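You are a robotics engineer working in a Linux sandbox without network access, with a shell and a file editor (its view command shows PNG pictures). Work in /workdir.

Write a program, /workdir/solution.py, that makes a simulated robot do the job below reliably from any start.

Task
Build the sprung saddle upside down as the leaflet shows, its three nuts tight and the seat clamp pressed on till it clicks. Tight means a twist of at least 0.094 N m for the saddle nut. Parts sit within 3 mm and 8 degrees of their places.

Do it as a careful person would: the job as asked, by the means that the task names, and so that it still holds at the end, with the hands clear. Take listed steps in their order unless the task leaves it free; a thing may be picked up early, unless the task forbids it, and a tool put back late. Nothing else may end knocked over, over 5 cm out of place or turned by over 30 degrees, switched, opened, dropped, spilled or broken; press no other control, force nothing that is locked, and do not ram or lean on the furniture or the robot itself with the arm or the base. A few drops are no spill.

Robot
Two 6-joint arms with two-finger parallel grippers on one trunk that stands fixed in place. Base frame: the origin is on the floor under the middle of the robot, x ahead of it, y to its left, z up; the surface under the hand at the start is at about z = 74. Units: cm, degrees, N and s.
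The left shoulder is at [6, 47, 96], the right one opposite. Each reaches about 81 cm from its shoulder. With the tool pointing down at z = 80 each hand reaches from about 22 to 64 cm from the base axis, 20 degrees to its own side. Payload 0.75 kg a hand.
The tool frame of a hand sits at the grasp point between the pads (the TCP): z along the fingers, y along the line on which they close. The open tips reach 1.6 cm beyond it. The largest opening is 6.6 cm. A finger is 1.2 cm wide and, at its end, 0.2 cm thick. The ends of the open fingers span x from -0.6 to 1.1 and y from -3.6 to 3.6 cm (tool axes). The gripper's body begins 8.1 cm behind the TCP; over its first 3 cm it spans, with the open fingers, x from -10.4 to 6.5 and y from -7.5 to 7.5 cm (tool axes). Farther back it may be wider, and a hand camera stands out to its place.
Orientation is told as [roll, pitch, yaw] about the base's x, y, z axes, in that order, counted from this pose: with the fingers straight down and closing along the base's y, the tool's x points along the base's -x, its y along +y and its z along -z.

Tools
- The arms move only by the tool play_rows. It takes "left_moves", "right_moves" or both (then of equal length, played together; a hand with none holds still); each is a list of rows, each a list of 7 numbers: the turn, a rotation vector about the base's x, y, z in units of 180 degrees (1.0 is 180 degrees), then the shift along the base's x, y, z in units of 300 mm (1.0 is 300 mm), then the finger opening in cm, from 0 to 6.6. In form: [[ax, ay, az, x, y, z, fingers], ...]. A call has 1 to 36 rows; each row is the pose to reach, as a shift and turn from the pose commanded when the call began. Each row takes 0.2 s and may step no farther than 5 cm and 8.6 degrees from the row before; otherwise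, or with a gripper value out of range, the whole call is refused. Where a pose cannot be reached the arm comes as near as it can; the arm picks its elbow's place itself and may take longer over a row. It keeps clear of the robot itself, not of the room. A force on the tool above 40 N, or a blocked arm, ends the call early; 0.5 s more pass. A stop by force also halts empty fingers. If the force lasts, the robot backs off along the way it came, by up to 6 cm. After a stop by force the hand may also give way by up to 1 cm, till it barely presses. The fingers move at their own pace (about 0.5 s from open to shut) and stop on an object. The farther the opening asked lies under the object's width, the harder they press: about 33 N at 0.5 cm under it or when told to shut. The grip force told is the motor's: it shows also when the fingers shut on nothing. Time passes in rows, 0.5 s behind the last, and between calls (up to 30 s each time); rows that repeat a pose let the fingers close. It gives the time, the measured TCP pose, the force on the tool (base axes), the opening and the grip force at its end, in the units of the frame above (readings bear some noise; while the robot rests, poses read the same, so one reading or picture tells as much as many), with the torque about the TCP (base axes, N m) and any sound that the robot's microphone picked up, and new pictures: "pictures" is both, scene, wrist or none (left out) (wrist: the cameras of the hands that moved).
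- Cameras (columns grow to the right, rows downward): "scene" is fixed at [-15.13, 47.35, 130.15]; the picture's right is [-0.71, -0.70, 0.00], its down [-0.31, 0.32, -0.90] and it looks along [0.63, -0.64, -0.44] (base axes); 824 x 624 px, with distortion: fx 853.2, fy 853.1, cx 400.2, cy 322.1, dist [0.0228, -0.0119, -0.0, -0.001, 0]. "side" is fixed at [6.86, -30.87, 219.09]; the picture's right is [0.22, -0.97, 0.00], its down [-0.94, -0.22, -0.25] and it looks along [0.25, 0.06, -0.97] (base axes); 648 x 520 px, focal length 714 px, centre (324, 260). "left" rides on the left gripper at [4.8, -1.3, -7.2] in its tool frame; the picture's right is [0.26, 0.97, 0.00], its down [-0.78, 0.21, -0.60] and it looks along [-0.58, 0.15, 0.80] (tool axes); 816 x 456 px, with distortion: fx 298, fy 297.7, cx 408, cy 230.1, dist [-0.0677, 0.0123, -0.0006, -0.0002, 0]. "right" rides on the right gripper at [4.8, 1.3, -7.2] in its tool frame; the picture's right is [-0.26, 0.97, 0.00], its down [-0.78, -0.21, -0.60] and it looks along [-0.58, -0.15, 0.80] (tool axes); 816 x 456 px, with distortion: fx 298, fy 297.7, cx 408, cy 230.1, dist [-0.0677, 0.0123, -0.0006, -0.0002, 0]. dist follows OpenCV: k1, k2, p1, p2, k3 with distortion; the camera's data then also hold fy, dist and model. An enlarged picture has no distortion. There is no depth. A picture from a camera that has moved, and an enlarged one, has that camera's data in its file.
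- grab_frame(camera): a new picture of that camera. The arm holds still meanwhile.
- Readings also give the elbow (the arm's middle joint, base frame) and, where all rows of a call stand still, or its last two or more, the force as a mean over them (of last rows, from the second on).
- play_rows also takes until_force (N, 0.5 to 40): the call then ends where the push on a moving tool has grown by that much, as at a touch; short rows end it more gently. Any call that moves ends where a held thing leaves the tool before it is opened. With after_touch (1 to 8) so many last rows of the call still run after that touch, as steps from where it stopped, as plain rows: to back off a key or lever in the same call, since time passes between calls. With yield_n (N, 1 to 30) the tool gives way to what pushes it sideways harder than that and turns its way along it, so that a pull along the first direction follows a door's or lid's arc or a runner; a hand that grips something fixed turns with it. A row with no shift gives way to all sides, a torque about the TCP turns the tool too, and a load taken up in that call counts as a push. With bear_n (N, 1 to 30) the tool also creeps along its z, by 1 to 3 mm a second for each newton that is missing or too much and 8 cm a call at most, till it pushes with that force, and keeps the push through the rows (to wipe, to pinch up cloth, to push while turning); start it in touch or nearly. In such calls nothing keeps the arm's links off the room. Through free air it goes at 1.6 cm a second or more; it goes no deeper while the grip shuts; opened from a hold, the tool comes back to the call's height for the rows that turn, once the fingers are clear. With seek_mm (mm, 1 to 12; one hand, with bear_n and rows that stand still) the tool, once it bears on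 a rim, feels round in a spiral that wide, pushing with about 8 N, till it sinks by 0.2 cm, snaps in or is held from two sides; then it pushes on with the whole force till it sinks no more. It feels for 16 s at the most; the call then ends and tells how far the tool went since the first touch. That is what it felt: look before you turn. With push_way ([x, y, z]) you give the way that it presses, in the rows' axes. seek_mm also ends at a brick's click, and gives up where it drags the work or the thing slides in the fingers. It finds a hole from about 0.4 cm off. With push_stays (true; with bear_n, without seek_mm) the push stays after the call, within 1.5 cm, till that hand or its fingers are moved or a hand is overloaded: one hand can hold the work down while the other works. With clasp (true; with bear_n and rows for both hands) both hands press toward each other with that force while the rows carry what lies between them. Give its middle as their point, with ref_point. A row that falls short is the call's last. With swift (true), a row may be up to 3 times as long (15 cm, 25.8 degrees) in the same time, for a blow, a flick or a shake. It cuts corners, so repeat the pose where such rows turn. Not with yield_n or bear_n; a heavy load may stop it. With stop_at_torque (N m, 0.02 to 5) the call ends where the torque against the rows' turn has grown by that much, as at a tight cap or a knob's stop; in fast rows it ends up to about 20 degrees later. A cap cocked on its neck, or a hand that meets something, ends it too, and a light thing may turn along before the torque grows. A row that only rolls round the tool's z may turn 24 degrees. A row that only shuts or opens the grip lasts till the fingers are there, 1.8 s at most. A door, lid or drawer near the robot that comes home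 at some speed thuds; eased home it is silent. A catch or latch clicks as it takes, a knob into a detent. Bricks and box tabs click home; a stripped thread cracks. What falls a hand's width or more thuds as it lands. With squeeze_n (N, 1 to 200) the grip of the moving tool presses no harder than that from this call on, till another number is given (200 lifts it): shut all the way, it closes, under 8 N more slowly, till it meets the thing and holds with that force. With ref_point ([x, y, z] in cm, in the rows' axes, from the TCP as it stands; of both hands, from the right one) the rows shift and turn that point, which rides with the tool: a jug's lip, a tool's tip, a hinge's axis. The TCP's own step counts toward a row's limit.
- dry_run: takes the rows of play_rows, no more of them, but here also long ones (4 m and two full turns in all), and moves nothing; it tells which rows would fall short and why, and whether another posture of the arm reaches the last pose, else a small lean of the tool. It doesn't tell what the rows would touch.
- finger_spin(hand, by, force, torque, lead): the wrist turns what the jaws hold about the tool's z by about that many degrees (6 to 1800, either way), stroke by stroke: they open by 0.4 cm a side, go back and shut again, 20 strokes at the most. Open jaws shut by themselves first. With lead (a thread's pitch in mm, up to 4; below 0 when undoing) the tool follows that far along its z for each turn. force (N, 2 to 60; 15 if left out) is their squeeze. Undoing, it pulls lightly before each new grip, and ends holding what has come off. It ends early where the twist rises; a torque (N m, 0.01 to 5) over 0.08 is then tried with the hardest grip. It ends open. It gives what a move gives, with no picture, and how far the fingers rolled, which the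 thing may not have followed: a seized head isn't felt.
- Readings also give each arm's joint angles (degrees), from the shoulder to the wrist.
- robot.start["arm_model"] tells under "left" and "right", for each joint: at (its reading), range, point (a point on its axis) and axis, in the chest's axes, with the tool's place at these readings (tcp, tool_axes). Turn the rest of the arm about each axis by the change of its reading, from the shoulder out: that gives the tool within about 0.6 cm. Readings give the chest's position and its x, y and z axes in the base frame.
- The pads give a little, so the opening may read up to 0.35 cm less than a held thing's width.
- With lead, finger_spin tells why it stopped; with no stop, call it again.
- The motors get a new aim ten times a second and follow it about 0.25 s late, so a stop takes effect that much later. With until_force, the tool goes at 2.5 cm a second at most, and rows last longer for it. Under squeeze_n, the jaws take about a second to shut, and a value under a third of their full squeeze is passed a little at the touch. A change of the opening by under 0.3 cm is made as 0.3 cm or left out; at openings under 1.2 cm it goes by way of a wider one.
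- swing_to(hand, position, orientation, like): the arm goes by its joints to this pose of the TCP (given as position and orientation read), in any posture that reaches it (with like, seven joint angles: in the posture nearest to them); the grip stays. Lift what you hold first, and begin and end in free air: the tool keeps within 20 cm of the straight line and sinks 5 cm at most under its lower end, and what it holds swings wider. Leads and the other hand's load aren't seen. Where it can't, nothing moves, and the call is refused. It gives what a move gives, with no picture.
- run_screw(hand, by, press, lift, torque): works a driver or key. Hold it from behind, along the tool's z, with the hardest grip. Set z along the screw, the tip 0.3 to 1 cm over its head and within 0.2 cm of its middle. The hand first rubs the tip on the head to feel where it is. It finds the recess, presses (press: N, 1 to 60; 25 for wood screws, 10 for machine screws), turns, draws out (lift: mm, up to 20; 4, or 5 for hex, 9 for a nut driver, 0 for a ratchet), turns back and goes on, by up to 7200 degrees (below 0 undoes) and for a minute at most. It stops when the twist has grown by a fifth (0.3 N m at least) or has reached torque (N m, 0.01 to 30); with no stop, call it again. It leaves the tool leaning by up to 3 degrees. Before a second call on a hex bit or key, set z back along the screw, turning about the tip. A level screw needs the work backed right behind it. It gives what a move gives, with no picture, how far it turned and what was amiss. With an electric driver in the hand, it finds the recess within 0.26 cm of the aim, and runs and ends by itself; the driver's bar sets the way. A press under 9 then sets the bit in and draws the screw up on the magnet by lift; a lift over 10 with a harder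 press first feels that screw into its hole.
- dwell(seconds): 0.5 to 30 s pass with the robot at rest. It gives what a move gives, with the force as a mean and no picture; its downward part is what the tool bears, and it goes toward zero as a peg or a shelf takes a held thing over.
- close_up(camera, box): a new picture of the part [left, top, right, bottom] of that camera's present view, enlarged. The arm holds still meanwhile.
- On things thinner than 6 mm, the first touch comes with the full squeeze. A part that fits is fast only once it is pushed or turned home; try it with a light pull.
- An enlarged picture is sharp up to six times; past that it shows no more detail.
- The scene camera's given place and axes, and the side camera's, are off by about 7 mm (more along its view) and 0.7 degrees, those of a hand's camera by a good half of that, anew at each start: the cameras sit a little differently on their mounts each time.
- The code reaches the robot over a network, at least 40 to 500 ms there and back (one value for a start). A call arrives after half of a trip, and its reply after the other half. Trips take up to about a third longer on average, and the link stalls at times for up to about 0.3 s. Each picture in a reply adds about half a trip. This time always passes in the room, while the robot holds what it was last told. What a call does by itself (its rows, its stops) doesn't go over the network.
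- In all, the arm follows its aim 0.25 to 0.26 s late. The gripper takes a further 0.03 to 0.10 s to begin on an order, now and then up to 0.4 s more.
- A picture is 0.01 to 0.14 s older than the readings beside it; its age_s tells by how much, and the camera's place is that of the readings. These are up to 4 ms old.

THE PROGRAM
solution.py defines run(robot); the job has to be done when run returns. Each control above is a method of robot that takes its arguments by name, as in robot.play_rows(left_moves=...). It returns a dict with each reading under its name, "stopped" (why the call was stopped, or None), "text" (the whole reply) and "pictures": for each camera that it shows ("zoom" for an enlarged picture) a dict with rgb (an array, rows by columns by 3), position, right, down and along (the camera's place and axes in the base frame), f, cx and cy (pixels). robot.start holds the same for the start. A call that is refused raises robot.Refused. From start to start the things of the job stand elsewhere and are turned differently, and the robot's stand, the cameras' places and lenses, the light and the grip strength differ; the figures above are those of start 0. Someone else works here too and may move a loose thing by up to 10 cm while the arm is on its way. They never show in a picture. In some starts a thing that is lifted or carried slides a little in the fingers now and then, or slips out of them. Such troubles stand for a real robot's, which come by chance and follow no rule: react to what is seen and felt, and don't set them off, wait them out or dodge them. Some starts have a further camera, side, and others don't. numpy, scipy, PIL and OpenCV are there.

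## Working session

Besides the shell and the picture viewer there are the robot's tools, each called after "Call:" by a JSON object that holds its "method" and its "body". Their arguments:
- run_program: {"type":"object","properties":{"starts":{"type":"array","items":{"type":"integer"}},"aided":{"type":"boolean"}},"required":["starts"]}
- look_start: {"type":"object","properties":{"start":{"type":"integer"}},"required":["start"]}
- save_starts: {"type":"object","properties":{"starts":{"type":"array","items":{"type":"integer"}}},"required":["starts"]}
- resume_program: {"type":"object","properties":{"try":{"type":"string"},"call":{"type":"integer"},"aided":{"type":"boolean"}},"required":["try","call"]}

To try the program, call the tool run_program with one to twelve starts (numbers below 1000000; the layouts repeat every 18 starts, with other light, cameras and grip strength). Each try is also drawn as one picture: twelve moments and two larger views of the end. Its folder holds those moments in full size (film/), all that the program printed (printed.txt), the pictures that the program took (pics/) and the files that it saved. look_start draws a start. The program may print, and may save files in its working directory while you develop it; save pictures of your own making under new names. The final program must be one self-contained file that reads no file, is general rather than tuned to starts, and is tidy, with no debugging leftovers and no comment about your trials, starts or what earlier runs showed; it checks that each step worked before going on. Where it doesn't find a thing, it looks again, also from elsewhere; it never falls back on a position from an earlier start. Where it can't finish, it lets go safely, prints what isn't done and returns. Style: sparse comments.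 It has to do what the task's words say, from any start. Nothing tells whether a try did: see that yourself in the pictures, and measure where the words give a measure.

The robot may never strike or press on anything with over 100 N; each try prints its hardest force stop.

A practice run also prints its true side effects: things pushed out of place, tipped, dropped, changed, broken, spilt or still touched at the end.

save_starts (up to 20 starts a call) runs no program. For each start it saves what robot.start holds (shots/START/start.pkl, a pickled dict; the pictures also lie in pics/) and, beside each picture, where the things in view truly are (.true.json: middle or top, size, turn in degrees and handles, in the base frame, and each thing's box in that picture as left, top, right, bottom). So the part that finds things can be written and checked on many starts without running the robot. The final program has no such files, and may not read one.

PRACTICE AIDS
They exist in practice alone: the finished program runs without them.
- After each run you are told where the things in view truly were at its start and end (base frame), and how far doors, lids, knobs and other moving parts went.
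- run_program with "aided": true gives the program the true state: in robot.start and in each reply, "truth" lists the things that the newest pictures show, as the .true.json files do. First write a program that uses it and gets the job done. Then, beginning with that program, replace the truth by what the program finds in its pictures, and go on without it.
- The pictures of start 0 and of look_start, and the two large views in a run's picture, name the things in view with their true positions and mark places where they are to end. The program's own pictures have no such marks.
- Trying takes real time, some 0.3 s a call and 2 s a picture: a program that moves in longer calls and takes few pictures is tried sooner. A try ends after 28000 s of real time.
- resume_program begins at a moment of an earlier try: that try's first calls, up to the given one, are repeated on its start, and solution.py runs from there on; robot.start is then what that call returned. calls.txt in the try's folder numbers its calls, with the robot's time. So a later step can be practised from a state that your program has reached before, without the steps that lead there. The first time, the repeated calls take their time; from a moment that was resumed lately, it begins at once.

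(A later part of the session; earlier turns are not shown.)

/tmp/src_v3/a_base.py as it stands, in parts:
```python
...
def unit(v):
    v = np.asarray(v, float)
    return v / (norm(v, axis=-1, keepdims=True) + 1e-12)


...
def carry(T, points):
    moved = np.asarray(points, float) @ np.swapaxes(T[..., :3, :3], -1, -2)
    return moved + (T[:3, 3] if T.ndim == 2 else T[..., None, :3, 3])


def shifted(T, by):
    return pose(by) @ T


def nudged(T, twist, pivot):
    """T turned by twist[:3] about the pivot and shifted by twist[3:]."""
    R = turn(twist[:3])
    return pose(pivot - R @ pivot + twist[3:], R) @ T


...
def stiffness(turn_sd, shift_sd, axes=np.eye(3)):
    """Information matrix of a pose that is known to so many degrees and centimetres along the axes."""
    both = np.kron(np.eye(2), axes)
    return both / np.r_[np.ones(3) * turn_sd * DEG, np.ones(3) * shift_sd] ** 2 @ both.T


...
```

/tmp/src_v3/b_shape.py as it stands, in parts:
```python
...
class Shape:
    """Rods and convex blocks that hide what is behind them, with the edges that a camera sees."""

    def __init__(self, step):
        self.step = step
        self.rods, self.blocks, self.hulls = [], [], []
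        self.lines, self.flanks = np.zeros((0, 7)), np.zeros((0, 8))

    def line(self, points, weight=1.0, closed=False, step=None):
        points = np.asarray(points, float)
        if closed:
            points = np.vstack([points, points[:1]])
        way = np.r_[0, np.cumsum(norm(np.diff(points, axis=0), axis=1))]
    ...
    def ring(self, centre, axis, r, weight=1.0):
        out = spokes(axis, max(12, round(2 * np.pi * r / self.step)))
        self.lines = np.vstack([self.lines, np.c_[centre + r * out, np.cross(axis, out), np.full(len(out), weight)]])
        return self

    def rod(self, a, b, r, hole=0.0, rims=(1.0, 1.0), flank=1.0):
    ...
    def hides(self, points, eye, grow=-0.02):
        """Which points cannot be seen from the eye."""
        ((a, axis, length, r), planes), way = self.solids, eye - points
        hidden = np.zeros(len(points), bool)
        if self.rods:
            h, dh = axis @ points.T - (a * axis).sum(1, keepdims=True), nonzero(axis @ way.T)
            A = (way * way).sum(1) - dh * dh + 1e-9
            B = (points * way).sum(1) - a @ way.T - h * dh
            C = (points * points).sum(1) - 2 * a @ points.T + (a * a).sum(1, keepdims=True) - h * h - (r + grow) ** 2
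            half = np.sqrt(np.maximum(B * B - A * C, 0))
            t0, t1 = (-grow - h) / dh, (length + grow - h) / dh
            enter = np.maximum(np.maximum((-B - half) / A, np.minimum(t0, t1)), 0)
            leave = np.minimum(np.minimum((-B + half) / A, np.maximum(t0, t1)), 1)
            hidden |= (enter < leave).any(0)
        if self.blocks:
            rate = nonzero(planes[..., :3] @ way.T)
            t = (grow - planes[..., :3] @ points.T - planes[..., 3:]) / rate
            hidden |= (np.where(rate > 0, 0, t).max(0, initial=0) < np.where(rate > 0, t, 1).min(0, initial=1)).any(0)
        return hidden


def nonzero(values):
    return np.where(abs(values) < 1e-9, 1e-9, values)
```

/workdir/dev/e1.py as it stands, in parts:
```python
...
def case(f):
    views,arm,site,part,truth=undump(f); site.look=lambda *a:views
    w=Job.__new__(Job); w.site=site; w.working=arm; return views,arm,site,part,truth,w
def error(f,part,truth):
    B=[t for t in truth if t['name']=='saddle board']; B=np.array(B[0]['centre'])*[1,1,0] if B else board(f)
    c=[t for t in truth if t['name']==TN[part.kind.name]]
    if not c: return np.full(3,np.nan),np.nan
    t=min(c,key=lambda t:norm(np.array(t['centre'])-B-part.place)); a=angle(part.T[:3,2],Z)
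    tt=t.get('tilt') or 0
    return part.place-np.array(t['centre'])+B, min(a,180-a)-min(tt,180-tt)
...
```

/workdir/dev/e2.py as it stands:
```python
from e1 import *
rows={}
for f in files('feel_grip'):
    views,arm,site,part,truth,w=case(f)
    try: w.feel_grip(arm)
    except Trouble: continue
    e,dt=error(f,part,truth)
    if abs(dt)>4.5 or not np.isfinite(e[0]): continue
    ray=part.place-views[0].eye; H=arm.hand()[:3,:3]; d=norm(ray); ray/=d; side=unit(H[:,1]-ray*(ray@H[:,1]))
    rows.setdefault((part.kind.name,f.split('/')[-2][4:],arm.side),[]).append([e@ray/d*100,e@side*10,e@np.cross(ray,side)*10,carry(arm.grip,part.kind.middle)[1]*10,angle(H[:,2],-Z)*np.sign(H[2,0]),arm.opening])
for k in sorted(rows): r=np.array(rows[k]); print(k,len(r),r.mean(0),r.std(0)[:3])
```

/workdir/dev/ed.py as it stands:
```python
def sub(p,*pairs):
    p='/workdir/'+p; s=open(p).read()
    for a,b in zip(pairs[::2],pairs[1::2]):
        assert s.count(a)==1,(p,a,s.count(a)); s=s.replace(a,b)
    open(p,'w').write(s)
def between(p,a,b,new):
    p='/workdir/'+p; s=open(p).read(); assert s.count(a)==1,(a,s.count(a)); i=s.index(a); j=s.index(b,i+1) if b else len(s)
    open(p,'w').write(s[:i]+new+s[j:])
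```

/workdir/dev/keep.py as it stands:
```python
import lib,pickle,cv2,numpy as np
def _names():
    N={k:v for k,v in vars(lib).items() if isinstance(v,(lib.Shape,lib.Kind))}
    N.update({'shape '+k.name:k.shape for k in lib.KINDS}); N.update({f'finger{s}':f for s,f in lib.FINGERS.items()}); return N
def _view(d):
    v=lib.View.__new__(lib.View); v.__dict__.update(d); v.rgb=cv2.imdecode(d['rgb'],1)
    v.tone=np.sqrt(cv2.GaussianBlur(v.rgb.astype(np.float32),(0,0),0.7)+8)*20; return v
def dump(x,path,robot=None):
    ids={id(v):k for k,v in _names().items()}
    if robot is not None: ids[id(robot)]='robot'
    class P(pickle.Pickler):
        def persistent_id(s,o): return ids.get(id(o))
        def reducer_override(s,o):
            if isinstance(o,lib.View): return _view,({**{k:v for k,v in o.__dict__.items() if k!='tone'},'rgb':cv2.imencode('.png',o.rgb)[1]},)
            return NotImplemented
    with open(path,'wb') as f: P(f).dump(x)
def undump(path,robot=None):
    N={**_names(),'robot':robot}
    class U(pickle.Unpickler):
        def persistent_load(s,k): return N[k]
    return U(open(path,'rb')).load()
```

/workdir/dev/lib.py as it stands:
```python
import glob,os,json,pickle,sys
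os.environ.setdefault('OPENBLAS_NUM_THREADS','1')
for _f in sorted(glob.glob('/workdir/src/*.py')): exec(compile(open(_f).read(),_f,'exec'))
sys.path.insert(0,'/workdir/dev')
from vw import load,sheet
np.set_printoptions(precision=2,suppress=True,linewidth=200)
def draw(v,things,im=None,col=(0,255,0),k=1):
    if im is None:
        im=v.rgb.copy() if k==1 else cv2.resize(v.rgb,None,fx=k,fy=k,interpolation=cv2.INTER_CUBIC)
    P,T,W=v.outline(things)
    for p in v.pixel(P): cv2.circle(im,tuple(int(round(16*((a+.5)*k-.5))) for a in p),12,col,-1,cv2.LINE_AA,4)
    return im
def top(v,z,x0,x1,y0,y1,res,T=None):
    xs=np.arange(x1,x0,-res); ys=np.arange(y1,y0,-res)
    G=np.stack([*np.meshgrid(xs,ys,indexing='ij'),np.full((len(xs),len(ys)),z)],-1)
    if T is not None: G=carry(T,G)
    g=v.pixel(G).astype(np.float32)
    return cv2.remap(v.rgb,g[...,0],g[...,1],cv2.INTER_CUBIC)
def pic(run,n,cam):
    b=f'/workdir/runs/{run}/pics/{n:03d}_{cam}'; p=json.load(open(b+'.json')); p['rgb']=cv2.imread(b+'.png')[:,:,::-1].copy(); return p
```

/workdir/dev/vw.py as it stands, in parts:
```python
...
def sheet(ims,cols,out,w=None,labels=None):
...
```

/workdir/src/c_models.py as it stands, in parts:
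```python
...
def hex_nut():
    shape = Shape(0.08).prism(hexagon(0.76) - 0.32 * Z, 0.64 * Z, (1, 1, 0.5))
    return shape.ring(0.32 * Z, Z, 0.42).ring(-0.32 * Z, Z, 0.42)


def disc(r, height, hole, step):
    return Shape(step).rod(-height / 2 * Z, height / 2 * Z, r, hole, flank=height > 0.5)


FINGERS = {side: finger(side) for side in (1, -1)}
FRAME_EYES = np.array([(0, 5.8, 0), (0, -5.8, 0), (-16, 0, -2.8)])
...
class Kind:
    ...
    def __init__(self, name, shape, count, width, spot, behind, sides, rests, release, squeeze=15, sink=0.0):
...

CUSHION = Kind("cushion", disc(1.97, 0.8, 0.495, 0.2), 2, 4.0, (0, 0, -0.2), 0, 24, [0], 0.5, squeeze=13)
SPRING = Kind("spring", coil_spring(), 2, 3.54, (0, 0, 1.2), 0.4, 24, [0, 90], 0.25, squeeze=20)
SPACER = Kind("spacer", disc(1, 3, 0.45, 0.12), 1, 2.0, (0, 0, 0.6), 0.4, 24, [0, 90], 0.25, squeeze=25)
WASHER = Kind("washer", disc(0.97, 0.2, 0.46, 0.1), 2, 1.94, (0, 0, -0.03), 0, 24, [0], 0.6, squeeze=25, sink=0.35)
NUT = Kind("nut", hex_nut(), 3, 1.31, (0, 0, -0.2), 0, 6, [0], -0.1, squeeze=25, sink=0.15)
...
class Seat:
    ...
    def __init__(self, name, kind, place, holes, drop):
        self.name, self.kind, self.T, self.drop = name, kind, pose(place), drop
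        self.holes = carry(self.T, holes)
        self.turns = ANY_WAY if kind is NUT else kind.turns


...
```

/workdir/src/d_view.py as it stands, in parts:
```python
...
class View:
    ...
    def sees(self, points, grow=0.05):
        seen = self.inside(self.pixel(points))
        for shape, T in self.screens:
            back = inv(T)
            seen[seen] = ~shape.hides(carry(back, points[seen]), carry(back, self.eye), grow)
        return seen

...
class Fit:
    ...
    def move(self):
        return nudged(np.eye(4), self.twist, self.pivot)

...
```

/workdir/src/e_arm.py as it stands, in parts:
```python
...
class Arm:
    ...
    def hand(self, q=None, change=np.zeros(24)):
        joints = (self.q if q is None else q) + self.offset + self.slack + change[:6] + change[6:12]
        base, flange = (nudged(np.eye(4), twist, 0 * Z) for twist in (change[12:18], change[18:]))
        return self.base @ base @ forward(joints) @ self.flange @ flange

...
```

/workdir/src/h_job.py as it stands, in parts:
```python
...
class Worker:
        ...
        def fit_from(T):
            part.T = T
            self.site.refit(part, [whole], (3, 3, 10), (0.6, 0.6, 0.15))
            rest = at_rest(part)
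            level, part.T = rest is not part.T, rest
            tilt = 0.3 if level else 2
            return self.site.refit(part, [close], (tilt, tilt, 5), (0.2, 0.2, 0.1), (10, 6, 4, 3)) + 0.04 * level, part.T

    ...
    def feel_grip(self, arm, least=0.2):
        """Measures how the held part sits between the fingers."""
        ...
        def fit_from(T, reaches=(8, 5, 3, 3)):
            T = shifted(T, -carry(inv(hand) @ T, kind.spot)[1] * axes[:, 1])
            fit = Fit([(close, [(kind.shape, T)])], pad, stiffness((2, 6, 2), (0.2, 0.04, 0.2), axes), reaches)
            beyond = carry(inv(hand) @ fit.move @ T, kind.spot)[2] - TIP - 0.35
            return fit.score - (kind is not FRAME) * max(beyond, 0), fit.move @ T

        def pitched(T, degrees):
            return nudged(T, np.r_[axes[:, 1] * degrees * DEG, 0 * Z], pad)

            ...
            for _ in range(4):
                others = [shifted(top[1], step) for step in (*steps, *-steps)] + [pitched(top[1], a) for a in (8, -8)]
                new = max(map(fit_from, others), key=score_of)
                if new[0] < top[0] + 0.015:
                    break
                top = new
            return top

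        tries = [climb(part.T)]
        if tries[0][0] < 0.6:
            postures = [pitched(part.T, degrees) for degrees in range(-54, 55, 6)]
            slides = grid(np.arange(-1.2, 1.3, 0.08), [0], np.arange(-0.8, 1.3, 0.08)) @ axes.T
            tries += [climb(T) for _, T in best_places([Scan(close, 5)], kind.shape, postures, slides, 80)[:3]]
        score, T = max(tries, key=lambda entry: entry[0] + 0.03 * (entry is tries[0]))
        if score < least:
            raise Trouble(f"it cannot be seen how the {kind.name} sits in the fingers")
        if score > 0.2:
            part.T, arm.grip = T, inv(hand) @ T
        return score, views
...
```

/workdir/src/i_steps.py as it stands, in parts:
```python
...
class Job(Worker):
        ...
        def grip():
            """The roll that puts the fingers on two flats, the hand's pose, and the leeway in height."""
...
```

View /tmp/a.png

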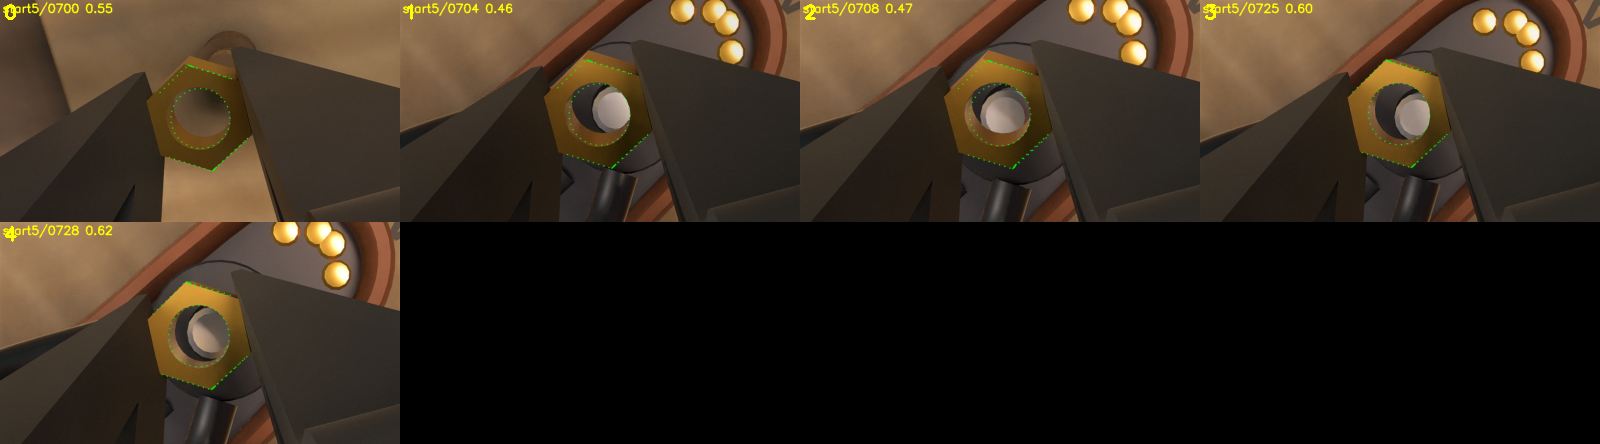

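```bash
cd /workdir/dev; cat > p3.py <<'E'
from ed import *
between('src/h_job.py','        def pitched(T, degrees):','        tries = [climb(part.T)]','''        def pitched(T, degrees, pivot):
            return nudged(T, np.r_[axes[:, 1] * degrees * DEG, 0 * Z], pivot)

        def climb(T):
            top = max((fit_from(T), fit_from(T, (20, 12, 7, 4, 3))), key=score_of)
            for _ in range(4):
                spot = carry(top[1], kind.spot)
                others = [shifted(top[1], 0.1 * sign * axes[:, k]) for k in (0, 2) for sign in (1, -1)]
                others += [shifted(pitched(top[1], degrees, spot), depth * unit(spot - close.eye))
                           for degrees in (0, 8, -8) for depth in (0, 0.25, -0.25)]
                new = max(map(fit_from, others), key=score_of)
                if new[0] < top[0] + 0.015:
                    break
                top = new
            return top

''')
sub('src/h_job.py','[pitched(part.T, degrees) for','[pitched(part.T, degrees, pad) for')
E
python p3.py; python e1.py feel_grip | grep -v "start1.*spring" | cut -c1-200
```

```text
021_start3/0096_feel_grip.pkl cushion 0.72 [-0.07  0.07  0.05] 4.8
021_start3/0100_feel_grip.pkl cushion 0.73 [-0.06  0.01  0.01] 5.3
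021_start3/0104_feel_grip.pkl cushion 0.74 [-0.01  0.03  0.03] -5.2
021_start3/0312_feel_grip.pkl spacer 0.45 [-0.05  0.07  0.02] -0.6
021_start4/0279_feel_grip.pkl washer 0.59 [-0.17  0.07  0.23] 0.1
021_start5/0700_feel_grip.pkl nut 0.55 [-0.18  0.05 -0.35] 12.8
021_start5/0704_feel_grip.pkl nut 0.46 [ 0.04  0.12 -0.37] -12.2
021_start5/0708_feel_grip.pkl nut 0.47 [ 0.04  0.12 -0.42] -12.1
021_start5/0725_feel_grip.pkl nut 0.6 [-0.03  0.1   0.04] -5.8
021_start5/0728_feel_grip.pkl nut 0.62 [-0.04  0.06 -0.  ] -4.8
021_start7/0508_feel_grip.pkl washer 0.42 [0.02 0.11 0.03] 0.4
cushion 79 score [0.56 0.61 0.65] xy [0.06 0.11 0.18] z [-0.11 -0.06  0.01  0.06  0.1 ] tilt [0.47 3.25 5.33] cpu 0.14
spring 65 score [0.   0.   0.63] xy [0.07 0.14 0.19] z [-0.13 -0.07 -0.    0.06  0.08] tilt [0.24 0.67 0.84] cpu 0.46
spacer 24 score [0.45 0.5  0.69] xy [0.06 0.14 0.18] z [-0.09 -0.06  0.01  0.1   0.18] tilt [0.72 1.95 2.93] cpu 0.29
rail frame 20 score [0.64 0.68 0.69] xy [0.04 0.08 0.09] z [0.07 0.07 0.1  0.12 0.14] tilt [0.3  0.67 0.77] cpu 0.21
washer 36 score [0.42 0.5  0.62] xy [0.05 0.1  0.18] z [-0.08 -0.01  0.05  0.12  0.23] tilt [0.27 0.63 0.84] cpu 0.37
nut 40 score [0.46 0.55 0.65] xy [0.07 0.11 0.19] z [-0.42 -0.02  0.02  0.06  0.09] tilt [ 0.39  4.87 12.83] cpu 0.24
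seat clamp 7 score [0.57 0.58 0.6 ] xy [0.06 0.1  0.13] z [-0.11 -0.09 -0.08 -0.01  0.03] tilt [0.75 1.06 1.13] cpu 0.55
```

```bash
cd /workdir/dev; cat > /tmp/q.py <<'E'
import sys; sys.path.insert(0,'/workdir/dev')
from e1 import *
f=f'/workdir/data/021_start5/0700_feel_grip.pkl'; views,arm,site,part,truth,w=case(f)
w.feel_grip(arm); close=views[1]; hand=arm.hand(); axes=hand[:3,:3]; T0=part.T; ims=[]
print(arm.grip.round(2), arm.opening)
for pitch in (-20,-13,-6,0,6,13):
    row=[]
    for depth in (-.6,-.45,-.3,-.15,0,.15):
        T=shifted(nudged(T0,np.r_[axes[:,1]*pitch*DEG,0*Z],T0[:3,3]),depth*unit(T0[:3,3]-close.eye))
        fit=Fit([(close,[(NUT.shape,T)])],carry(hand,NUT.pad),stiffness((2,6,2),(.2,.04,.2),axes),(8,5,3,3)); part.T=fit.move@T; e,dt=error(f,part,truth)
        row.append(f'{fit.score:.2f} z{e[2]:5.2f} t{dt:4.0f}')
        if abs(e[2])<.12 and abs(dt)<5 and len(ims)<2: ims.append(draw(close,[part.thing]))
    print(pitch,' | '.join(row))
part.T=T0; ims.append(draw(close,[part.thing])); ims.append(close.rgb)
sheet(ims,2,'/tmp/a.png',w=800)
E
python /tmp/q.py
```

```text
[[ 0.88  0.01  0.47 -0.13]
 [ 0.01 -1.    0.01 -0.04]
 [ 0.47 -0.01 -0.88  1.78]
 [ 0.    0.    0.    1.  ]] 1.22
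-20 0.20 z 0.13 t  31 | 0.20 z 0.06 t  33 | 0.17 z-0.12 t  33 | 0.17 z-0.23 t  31 | 0.16 z-0.34 t  32 | 0.15 z-0.46 t  34
-13 0.39 z 0.16 t  21 | 0.39 z 0.11 t  21 | 0.35 z 0.04 t  21 | 0.34 z-0.14 t  21 | 0.53 z-0.34 t  21 | 0.53 z-0.35 t  21
-6 0.40 z 0.15 t  21 | 0.39 z-0.02 t  13 | 0.39 z-0.03 t  13 | 0.55 z-0.34 t  13 | 0.55 z-0.37 t  13 | 0.54 z-0.42 t  13
0 0.38 z 0.15 t  10 | 0.47 z 0.01 t  14 | 0.48 z-0.02 t  14 | 0.55 z-0.35 t  13 | 0.55 z-0.37 t  13 | 0.55 z-0.40 t  13
6 0.38 z 0.16 t   4 | 0.38 z 0.14 t   5 | 0.44 z-0.04 t   4 | 0.33 z-0.24 t   6 | 0.55 z-0.36 t  13 | 0.55 z-0.38 t  13
13 0.35 z 0.01 t   2 | 0.38 z 0.14 t   4 | 0.39 z-0.09 t   2 | 0.40 z-0.12 t   3 | 0.33 z-0.33 t   3 | 0.35 z-0.43 t   5
```

View /tmp/a.png

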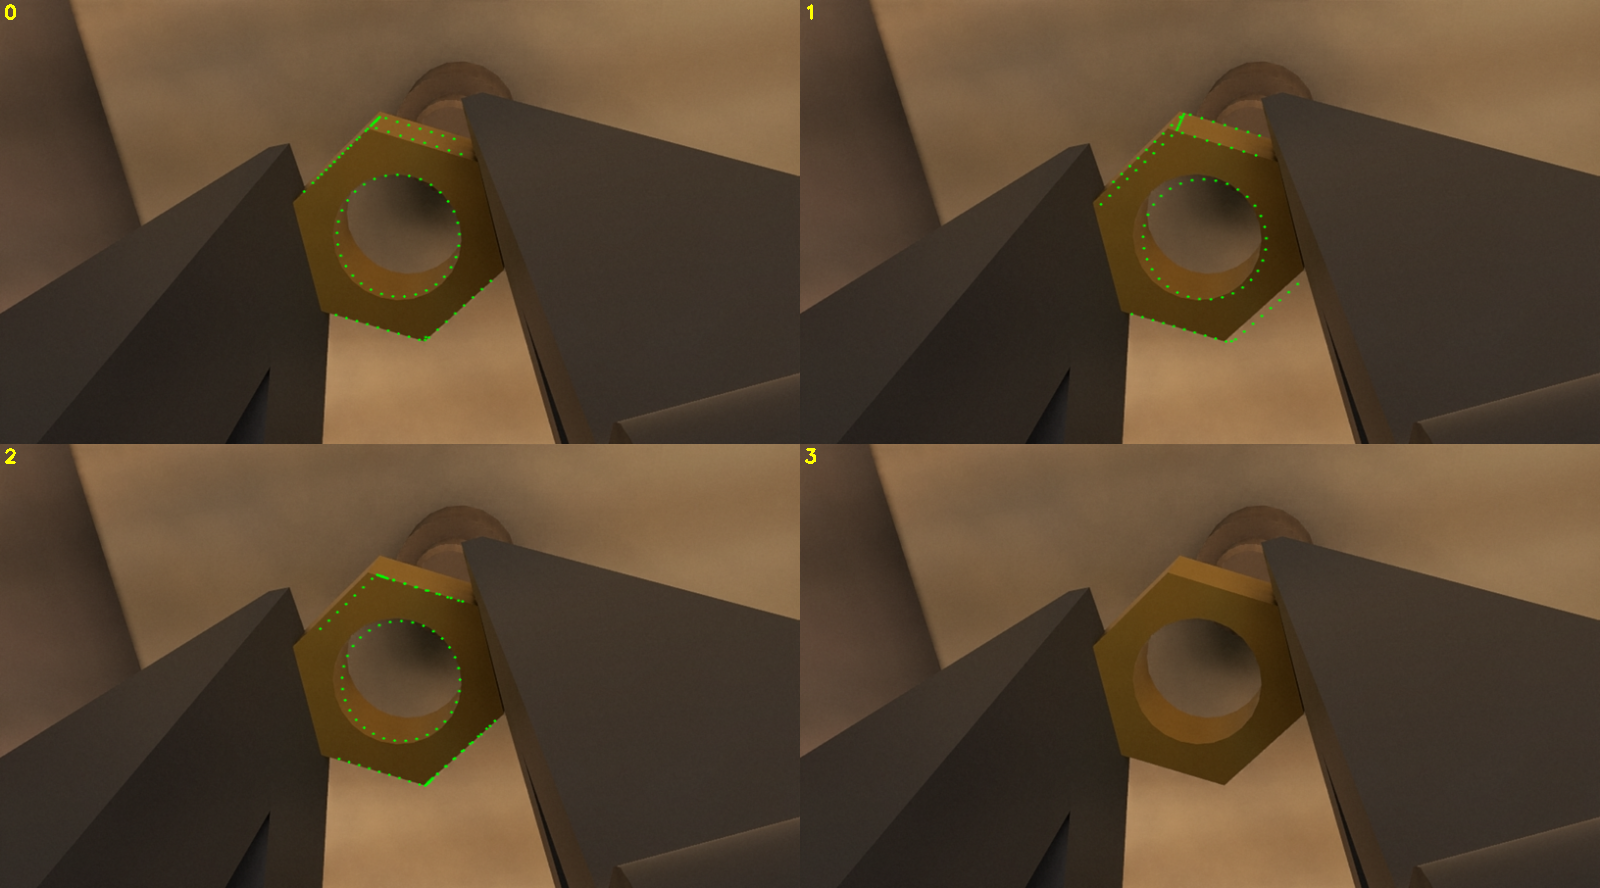

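```bash
cd /workdir/dev; cat > p4.py <<'E'
from ed import *
sub('src/b_shape.py',
'''    def __init__(self, step):
        self.step = step
''','''    def __init__(self, step, bore=None):
        self.step, self.bore = step, bore
''',
'''    """Rods and convex blocks that hide what is behind them, with the edges that a camera sees."""''',
'''    """Rods and convex blocks that hide what is behind them, with the edges that a camera sees.

    bore: the radius and length of a hole along z through the origin.
    """''',
'''.min(0, initial=1)).any(0)
        return hidden''','''.min(0, initial=1)).any(0)
        if self.bore:
            t = np.maximum((np.array([[-0.5], [0.5]]) * self.bore[1] - points[:, 2]) / nonzero(way[:, 2]), 0)
            hidden &= (norm(points[:, :2] + t[..., None] * way[:, :2], axis=2) > self.bore[0] - grow).any(0)
        return hidden''')
sub('src/c_models.py','Shape(0.08).prism','Shape(0.08, (0.42, 0.64)).prism','return Shape(step).rod(','return Shape(step, (hole, height)).rod(')
E
python p4.py; (python e1.py sight > /tmp/o1 2>&1) & python e1.py feel_grip | grep -v "start1.*spring" | cut -c1-200; wait; cat /tmp/o1 | cut -c1-200
```

```text
021_start3/0096_feel_grip.pkl cushion 0.67 [-0.07  0.07  0.05] 4.8
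021_start3/0100_feel_grip.pkl cushion 0.68 [-0.06  0.01  0.01] 6.1
021_start3/0104_feel_grip.pkl cushion 0.68 [-0.01  0.03  0.02] -5.5
021_start3/0108_feel_grip.pkl cushion 0.67 [-0.01 -0.06  0.08] -4.8
021_start3/0312_feel_grip.pkl spacer 0.45 [-0.05  0.07  0.02] -0.6
021_start4/0306_feel_grip.pkl washer 0.43 [-0.02 -0.01  0.07] 0.3
021_start5/0704_feel_grip.pkl nut 0.38 [ 0.04  0.12 -0.35] -12.1
021_start5/0708_feel_grip.pkl nut 0.41 [ 0.04  0.12 -0.41] -12.1
021_start7/0508_feel_grip.pkl washer 0.4 [0.02 0.11 0.03] 0.4
cushion 79 score [0.56 0.61 0.65] xy [0.06 0.11 0.18] z [-0.11 -0.07  0.01  0.06  0.1 ] tilt [0.5  3.27 6.08] cpu 0.13
spring 65 score [0.   0.   0.63] xy [0.07 0.14 0.19] z [-0.13 -0.07 -0.    0.06  0.08] tilt [0.24 0.67 0.84] cpu 0.45
spacer 24 score [0.45 0.5  0.69] xy [0.06 0.14 0.18] z [-0.09 -0.06  0.01  0.1   0.18] tilt [0.72 1.95 2.93] cpu 0.28
rail frame 20 score [0.64 0.68 0.69] xy [0.04 0.08 0.09] z [0.07 0.07 0.1  0.12 0.14] tilt [0.3  0.67 0.77] cpu 0.2
washer 36 score [0.4  0.5  0.59] xy [0.05 0.1  0.16] z [-0.05 -0.01  0.05  0.12  0.14] tilt [0.36 0.67 1.3 ] cpu 0.39
nut 40 score [0.38 0.52 0.65] xy [0.06 0.11 0.13] z [-0.41 -0.02  0.03  0.08  0.12] tilt [ 0.45  1.44 12.1 ] cpu 0.33
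seat clamp 7 score [0.57 0.58 0.6 ] xy [0.06 0.1  0.13] z [-0.11 -0.09 -0.08 -0.01  0.03] tilt [0.75 1.06 1.13] cpu 0.57
021_start0/0171_sight.pkl spring 0.56 [ 0.11  0.22 -0.06] 0.2
021_start4/0802_sight.pkl seat clamp 0.1 [22.98 19.14 -0.22] -0.4
021_start7/0100_sight.pkl cushion 0.04 [8.83 0.48 0.06] 0.2
021_start7/0496_sight.pkl washer 0.45 [-0.02  0.06  0.01] 0.1
cushion 25 score [0.04 0.56 0.61] xy [0.05 0.14 8.85] z [-0.02  0.04  0.06  0.11  0.16] tilt [0.12 0.22 0.24] cpu 0.04
spring 18 score [0.46 0.61 0.72] xy [0.09 0.14 0.24] z [-0.11 -0.1  -0.04  0.04  0.09] tilt [0.18 0.33 0.46] cpu 0.06
spacer 9 score [0.61 0.61 0.66] xy [0.05 0.08 0.08] z [-0.04 -0.01  0.04  0.08  0.1 ] tilt [0.09 0.28 0.3 ] cpu 0.04
rail frame 5 score [0.66 0.69 0.75] xy [0.07 0.07 0.08] z [0.05 0.08 0.12 0.14 0.14] tilt [0.41 0.74 0.8 ] cpu 0.09
washer 12 score [0.45 0.5  0.59] xy [0.05 0.07 0.08] z [-0.09 -0.06  0.02  0.06  0.1 ] tilt [0.06 0.08 0.1 ] cpu 0.08
nut 9 score [0.62 0.63 0.68] xy [0.04 0.05 0.06] z [-0.   -0.    0.02  0.03  0.03] tilt [0.05 0.07 0.08] cpu 0.09
seat clamp 6 score [0.1  0.37 0.65] xy [ 0.07 15.   29.9 ] z [-0.22 -0.14 -0.03 -0.    0.01] tilt [0.19 0.31 0.4 ] cpu 0.11
```

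```bash
cd /workdir/dev; cat > p5.py <<'E'
from ed import *
sub('src/h_job.py','''            T = shifted(T, -carry(inv(hand) @ T, kind.spot)[1] * axes[:, 1])
''','''            aside = carry(inv(hand) @ T, kind.spot)[1]
            T = shifted(T, (np.clip(aside, -0.05, 0.05) - aside) * axes[:, 1])
''')
E
python p5.py; python e1.py feel_grip | grep -v "start1.*spring" | cut -c1-200;  python e1.py feel_grip cushion 021_start3 | tail -1
```

```text
021_start3/0096_feel_grip.pkl cushion 0.67 [-0.07  0.07  0.06] 4.6
021_start3/0100_feel_grip.pkl cushion 0.68 [-0.07  0.01  0.01] 5.3
021_start3/0104_feel_grip.pkl cushion 0.7 [-0.01  0.03  0.03] -5.7
021_start3/0108_feel_grip.pkl cushion 0.67 [-0.01 -0.06  0.08] -4.8
021_start3/0312_feel_grip.pkl spacer 0.45 [-0.05  0.07  0.02] -0.6
021_start4/0306_feel_grip.pkl washer 0.43 [-0.02 -0.01  0.07] 0.3
021_start5/0704_feel_grip.pkl nut 0.38 [ 0.04  0.12 -0.38] -12.1
021_start5/0708_feel_grip.pkl nut 0.4 [ 0.05  0.12 -0.43] -12.8
021_start7/0508_feel_grip.pkl washer 0.4 [0.02 0.12 0.03] 0.4
cushion 79 score [0.56 0.61 0.65] xy [0.07 0.12 0.19] z [-0.15 -0.08  0.01  0.07  0.14] tilt [0.54 3.22 5.71] cpu 0.14
spring 65 score [0.   0.   0.63] xy [0.07 0.14 0.18] z [-0.12 -0.07 -0.    0.06  0.08] tilt [0.24 0.66 0.85] cpu 0.47
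spacer 24 score [0.45 0.5  0.69] xy [0.06 0.14 0.17] z [-0.09 -0.07  0.01  0.1   0.18] tilt [0.72 2.05 2.87] cpu 0.3
rail frame 20 score [0.64 0.68 0.69] xy [0.04 0.08 0.09] z [0.07 0.07 0.1  0.12 0.14] tilt [0.3  0.67 0.77] cpu 0.22
washer 36 score [0.4  0.5  0.59] xy [0.06 0.1  0.17] z [-0.05 -0.01  0.05  0.12  0.14] tilt [0.33 0.67 1.26] cpu 0.42
nut 40 score [0.38 0.52 0.65] xy [0.06 0.1  0.13] z [-0.43 -0.01  0.03  0.08  0.11] tilt [ 0.44  0.97 12.81] cpu 0.35
seat clamp 7 score [0.57 0.58 0.6 ] xy [0.06 0.1  0.13] z [-0.11 -0.1  -0.08 -0.01  0.03] tilt [0.77 1.06 1.13] cpu 0.75
cushion 18 score [0.62 0.63 0.67] xy [0.06 0.1  0.1 ] z [-0.08 -0.03  0.01  0.07  0.08] tilt [2.44 4.94 5.71] cpu 0.12
```

View /tmp/a.png

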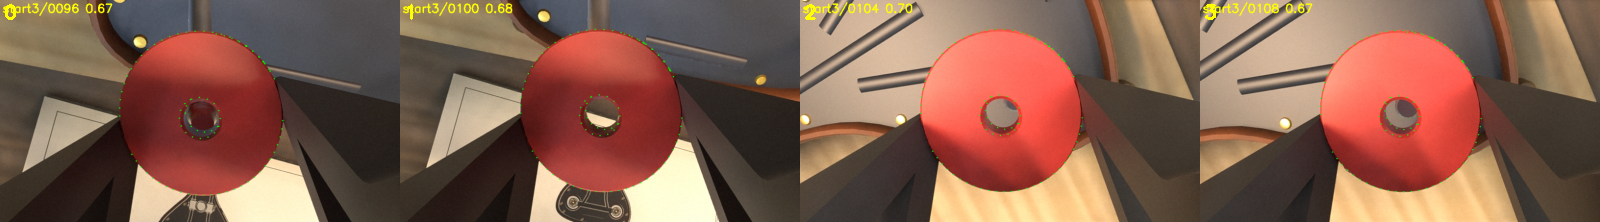

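```bash
cd /workdir/dev; cat > /tmp/q.py <<'E'
import sys; sys.path.insert(0,'/workdir/dev')
from e1 import *
ims=[]
for n in (100,108):
    f=f'/workdir/data/021_start3/{n:04d}_feel_grip.pkl'; views,arm,site,part,truth,w=case(f)
    w.feel_grip(arm); close=views[1]; hand=arm.hand(); axes=hand[:3,:3]; T0=part.T
    print(arm.grip.round(2)[:3].tolist(), arm.opening, T0[:3,2], [t for t in truth if t['name']=='spring cushion'])
    ims.append(draw(close,[part.thing],k=2)[200:800,450:1250])
    row=[]
    for pitch in (-12,-8,-4,0,4,8,12):
        T=nudged(T0,np.r_[axes[:,1]*pitch*DEG,0*Z],T0[:3,3])
        fit=Fit([(close,[(CUSHION.shape,T)])],carry(hand,NUT.pad),stiffness((2,6,2),(.2,.04,.2),axes),(8,5,3,3)); part.T=fit.move@T; e,dt=error(f,part,truth)
        row.append(f'{fit.score:.2f} z{e[2]:5.2f} t{dt:4.0f}')
    print(' | '.join(row))
sheet(ims,2,'/tmp/a.png',w=800)
E
python /tmp/q.py | cut -c1-420
```

```text
[[0.66, -0.66, 0.36, 0.44], [-0.71, -0.71, -0.01, 0.0], [0.26, -0.25, -0.93, 1.36]] 3.81 [-0.47 -0.28  0.84] [{'name': 'spring cushion', 'centre': [51.5, -11.8, 88.3], 'size': [4.0, 4.0, 0.8], 'yaw': 20.0, 'tilt': 28, 'foot_top_z': [87.0, 89.6]}, {'name': 'spring cushion', 'centre': [50.4, 11.5, 75.3], 'size': [4.0, 4.0, 0.8], 'yaw': 103.0, 'tilt': 0, 'foot_top_z': [74.9, 75.7]}]
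0.53 z-0.04 t  10 | 0.68 z 0.01 t   6 | 0.68 z 0.01 t   6 | 0.68 z 0.01 t   5 | 0.65 z 0.00 t   1 | 0.65 z 0.01 t   1 | 0.62 z 0.02 t  -0
[[0.67, -0.67, 0.34, 0.45], [-0.71, -0.71, 0.01, 0.01], [0.23, -0.24, -0.94, 1.35]] 3.81 [-0. -0.  1.] [{'name': 'spring cushion', 'centre': [51.8, -11.7, 87.3], 'size': [4.0, 4.0, 0.8], 'yaw': -114.0, 'tilt': 5, 'foot_top_z': [86.7, 88.0]}, {'name': 'spring cushion', 'centre': [50.4, 11.5, 75.3], 'size': [4.0, 4.0, 0.8], 'yaw': 103.0, 'tilt': 0, 'foot_top_z': [74.9, 75.7]}]
0.66 z-0.01 t   1 | 0.67 z-0.01 t   1 | 0.68 z 0.08 t  -5 | 0.67 z 0.09 t  -5 | 0.67 z 0.09 t  -5 | 0.59 z 0.11 t  -0 | 0.60 z 0.13 t   0
```

View /tmp/a.png

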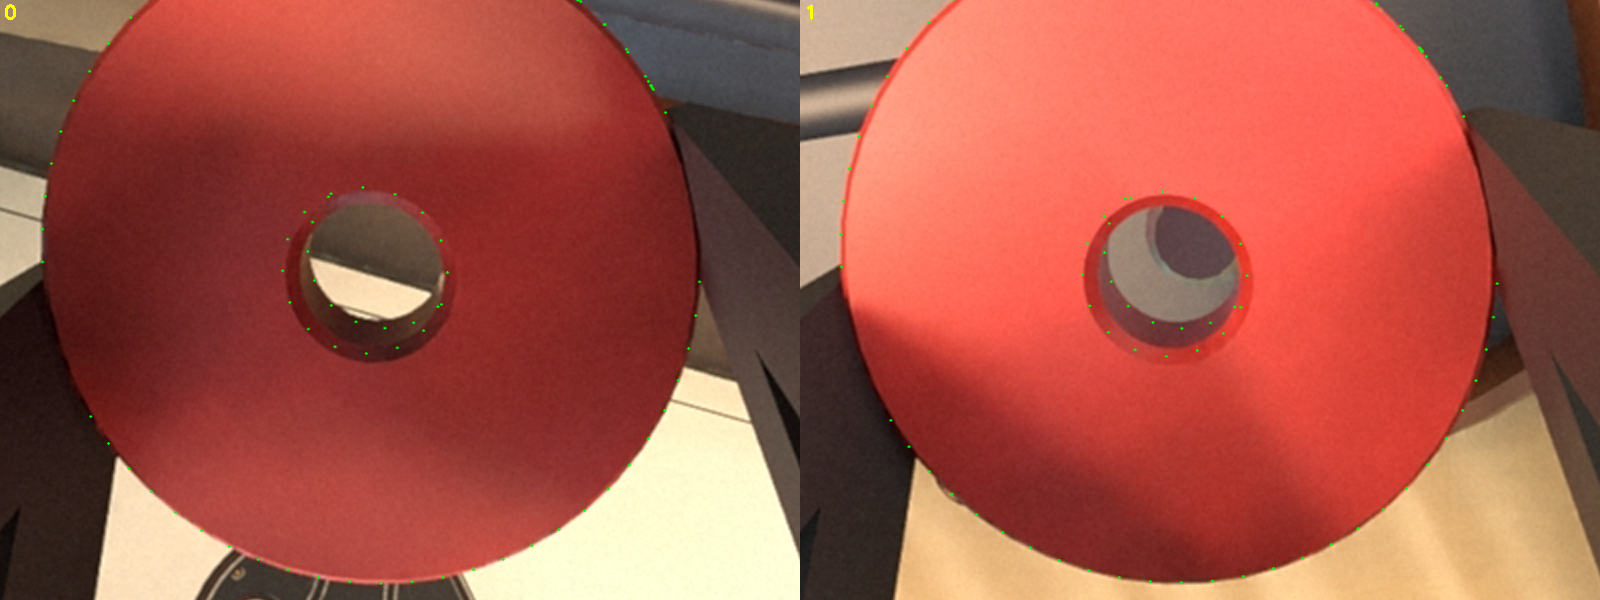

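```bash
cd /workdir/dev; cat > p6.py <<'E'
from ed import *
sub('src/c_models.py','''def disc(r, height, hole, step):''','''def rubber_cushion():
    shape = Shape(0.2, (0.44, 0.64)).rod(-0.36 * Z, 0.36 * Z, 2.0).rod(-0.4 * Z, 0.4 * Z, 1.96, 0.52, rims=(0, 0), flank=0)
    return shape.ring(0.32 * Z, Z, 0.44).ring(-0.32 * Z, Z, 0.44, 2)


def disc(r, height, hole, step):''','disc(1.97, 0.8, 0.495, 0.2)','rubber_cushion()')
E
python p6.py; python e1.py feel_grip cushion| cut -c1-200;  python e1.py sight cushion; cat > /tmp/q.py <<'E'
import sys; sys.path.insert(0,'/workdir/dev')
from e1 import *
ims=[]
for f in ('021_start7/0508','021_start4/0306','021_start3/0312','021_start5/0274','021_start5/0151','021_start5/0186'):
    f=f'/workdir/data/{f}_feel_grip.pkl'; views,arm,site,part,truth,w=case(f)
    w.feel_grip(arm); close=views[1]
    ims.append(draw(close,[part.thing],k=2)[60:860,400:1300])
sheet(ims,3,'/tmp/a.png',w=620)
E
python /tmp/q.py
```

```text
021_start1/0086_feel_grip.pkl cushion 0.82 [ 0.15  0.07 -0.2 ] 0.9
021_start7/0128_feel_grip.pkl cushion 0.61 [ 0.23 -0.13  0.01] 1.9
cushion 79 score [0.52 0.56 0.63] xy [0.11 0.19 0.26] z [-0.2  -0.11 -0.06  0.    0.05] tilt [1.21 1.74 3.54] cpu 0.28
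021_start7/0100_sight.pkl cushion 0.04 [8.83 0.48 0.06] 0.2
cushion 25 score [0.04 0.68 0.77] xy [0.04 0.11 8.85] z [-0.    0.02  0.05  0.08  0.11] tilt [0.08 0.17 0.19] cpu 0.05
```

View /tmp/a.png

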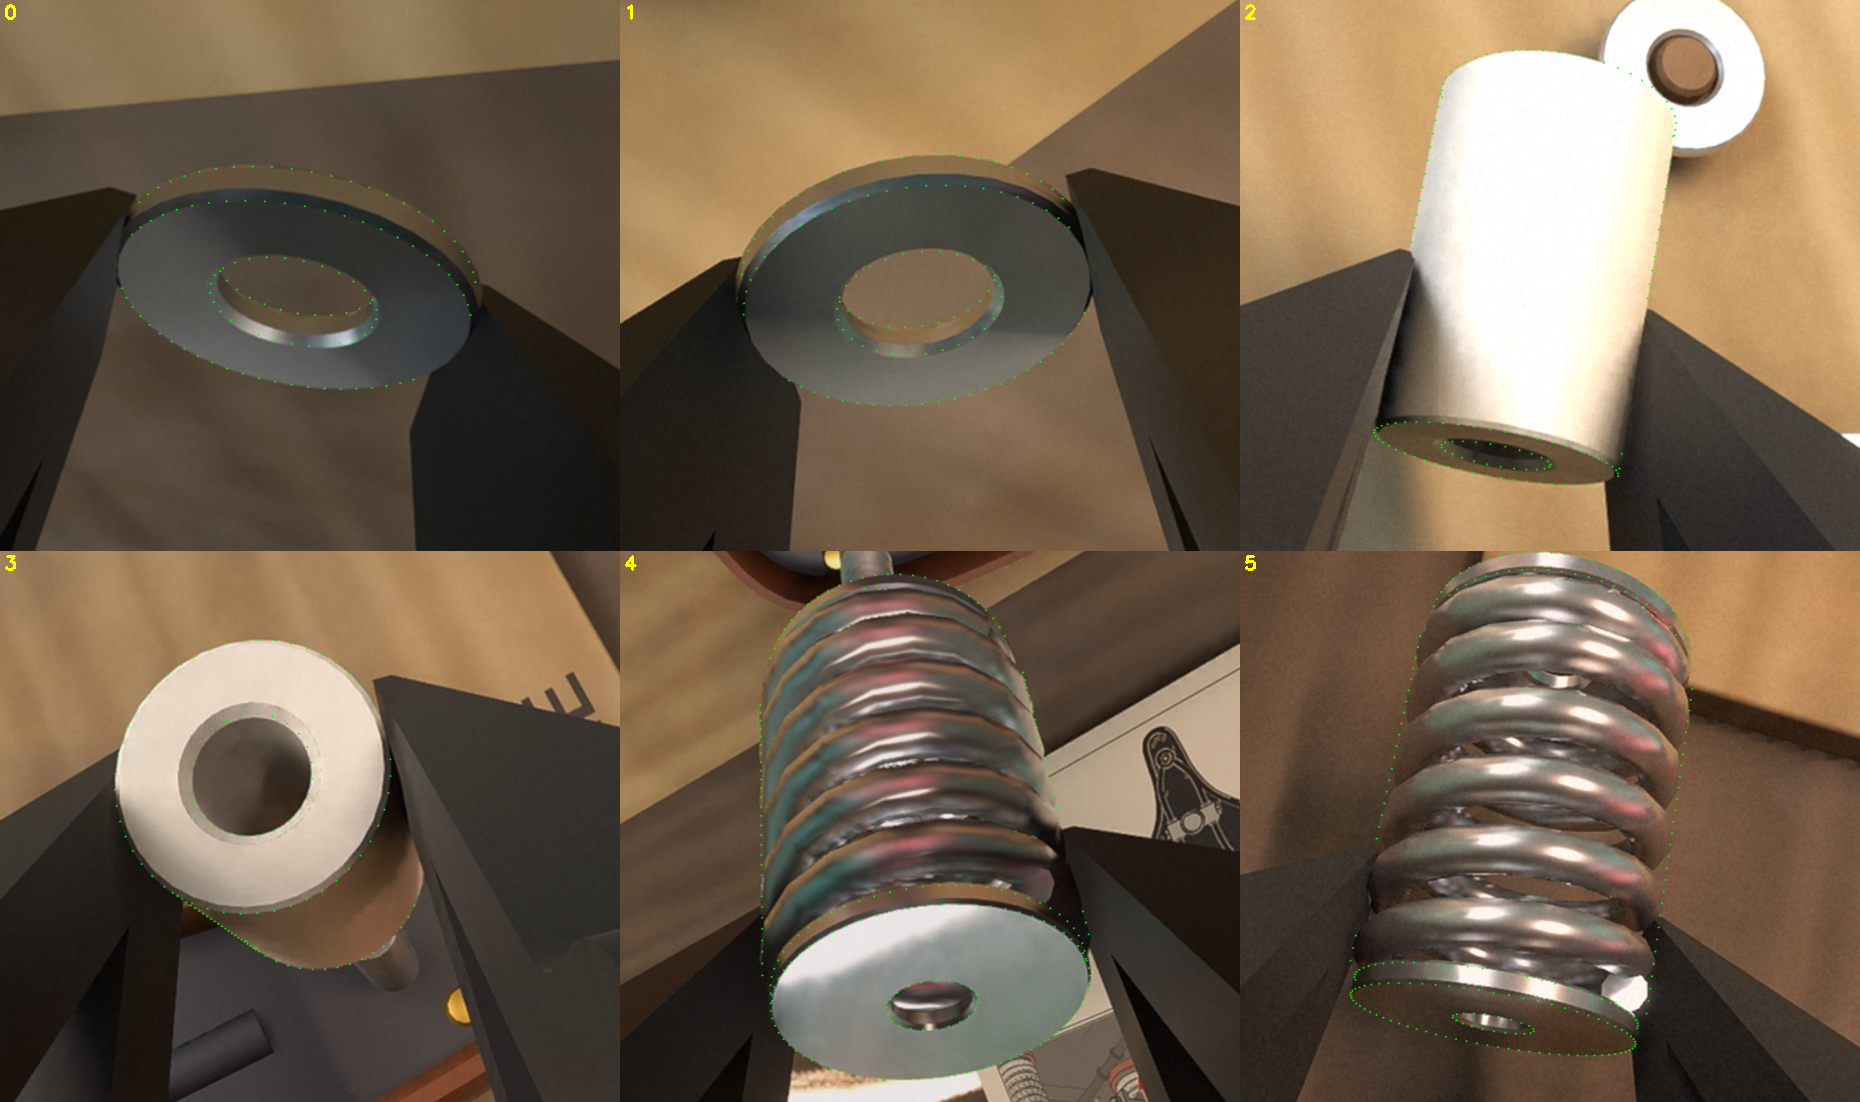

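```bash
cd /workdir/dev; cat > p7.py <<'E'
from ed import *
between('src/c_models.py','def rubber_cushion():','FINGERS = {side','''def bush(r, height, step):
    """A round part with chamfers round its rim and its bore."""
    face, rim, bore = ((height / 2 - chamfer) * Z for chamfer in (0, 0.04, 0.08))
    shape = Shape(step, (0.44, 2 * bore[2])).rod(-rim, rim, r).rod(-face, face, r - 0.04, 0.52, rims=(0, 0), flank=0)
    return shape.ring(bore, Z, 0.44, 1.5).ring(-bore, Z, 0.44, 1.5)


def flat_washer():
    return Shape(0.1, (0.46, 0.2)).rod(-0.1 * Z, 0.1 * Z, 0.97, 0.46, flank=0)


''')
sub('src/c_models.py','rubber_cushion()','bush(1.98, 0.8, 0.2)','disc(1, 3, 0.45, 0.12)','bush(0.995, 3, 0.12)','disc(0.97, 0.2, 0.46, 0.1)','flat_washer()')
E
python p7.py; (python e1.py feel_grip cushion;  python e1.py sight cushion) > /tmp/o1 & python e1.py feel_grip spacer;  python e1.py sight spacer; wait; cat /tmp/o1; python e2.py 2>&1 | tail -12
```

```text
021_start3/0323_feel_grip.pkl spacer 0.5 [-0.01  0.24  0.16] -0.7
spacer 24 score [0.49 0.51 0.71] xy [0.07 0.13 0.24] z [-0.02  0.02  0.08  0.12  0.16] tilt [0.29 0.57 0.71] cpu 0.39
spacer 9 score [0.48 0.65 0.71] xy [0.06 0.1  0.12] z [0.   0.06 0.1  0.13 0.15] tilt [0.05 0.15 0.21] cpu 0.08
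cushion 79 score [0.53 0.57 0.62] xy [0.07 0.13 0.22] z [-0.11 -0.05  0.01  0.05  0.08] tilt [1.39 1.88 3.72] cpu 0.35
021_start7/0100_sight.pkl cushion 0.04 [8.83 0.48 0.06] 0.2
cushion 25 score [0.04 0.65 0.73] xy [0.08 0.13 8.85] z [-0.06  0.1   0.14  0.17  0.18] tilt [0.13 0.19 0.23] cpu 0.05
('spring', 'start4', 'left') 4 [ 0.53  0.34 -0.33  0.2  34.37  3.47] [0.31 0.13 0.19]
('spring', 'start4', 'right') 4 [  0.1    0.06   0.43  -0.08 -35.22   3.49] [0.82 0.17 0.42]
('spring', 'start5', 'left') 2 [-0.22  0.15 -0.04  0.01  0.58  3.45] [0.02 0.55 0.09]
('spring', 'start5', 'right') 8 [  0.52   0.36   0.33  -0.1  -18.29   3.45] [0.66 0.25 0.34]
('spring', 'start7', 'left') 6 [  0.48   0.24   0.61   0.26 -27.21   3.46] [0.62 0.34 0.11]
('spring', 'start7', 'right') 4 [  0.64   0.14   0.69  -0.19 -11.91   3.51] [0.44 0.33 0.14]
('washer', 'start0', 'right') 8 [ -0.52   0.04   0.32   0.01 -25.21   1.9 ] [0.66 0.23 0.34]
('washer', 'start3', 'left') 4 [-0.98  0.13  0.06 -0.02 -4.78  1.89] [0.24 0.18 0.37]
('washer', 'start4', 'right') 8 [ -0.63   0.29   0.21   0.05 -19.29   1.89] [0.79 0.25 0.27]
('washer', 'start5', 'right') 8 [ -0.12   0.44   0.35   0.11 -18.15   1.9 ] [0.66 0.21 0.32]
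('washer', 'start7', 'left') 4 [  0.39   0.27   0.58   0.28 -35.43   1.88] [0.31 0.31 0.25]
('washer', 'start7', 'right') 4 [  0.37   0.46   0.6   -0.03 -35.13   1.91] [0.22 0.21 0.26]
```

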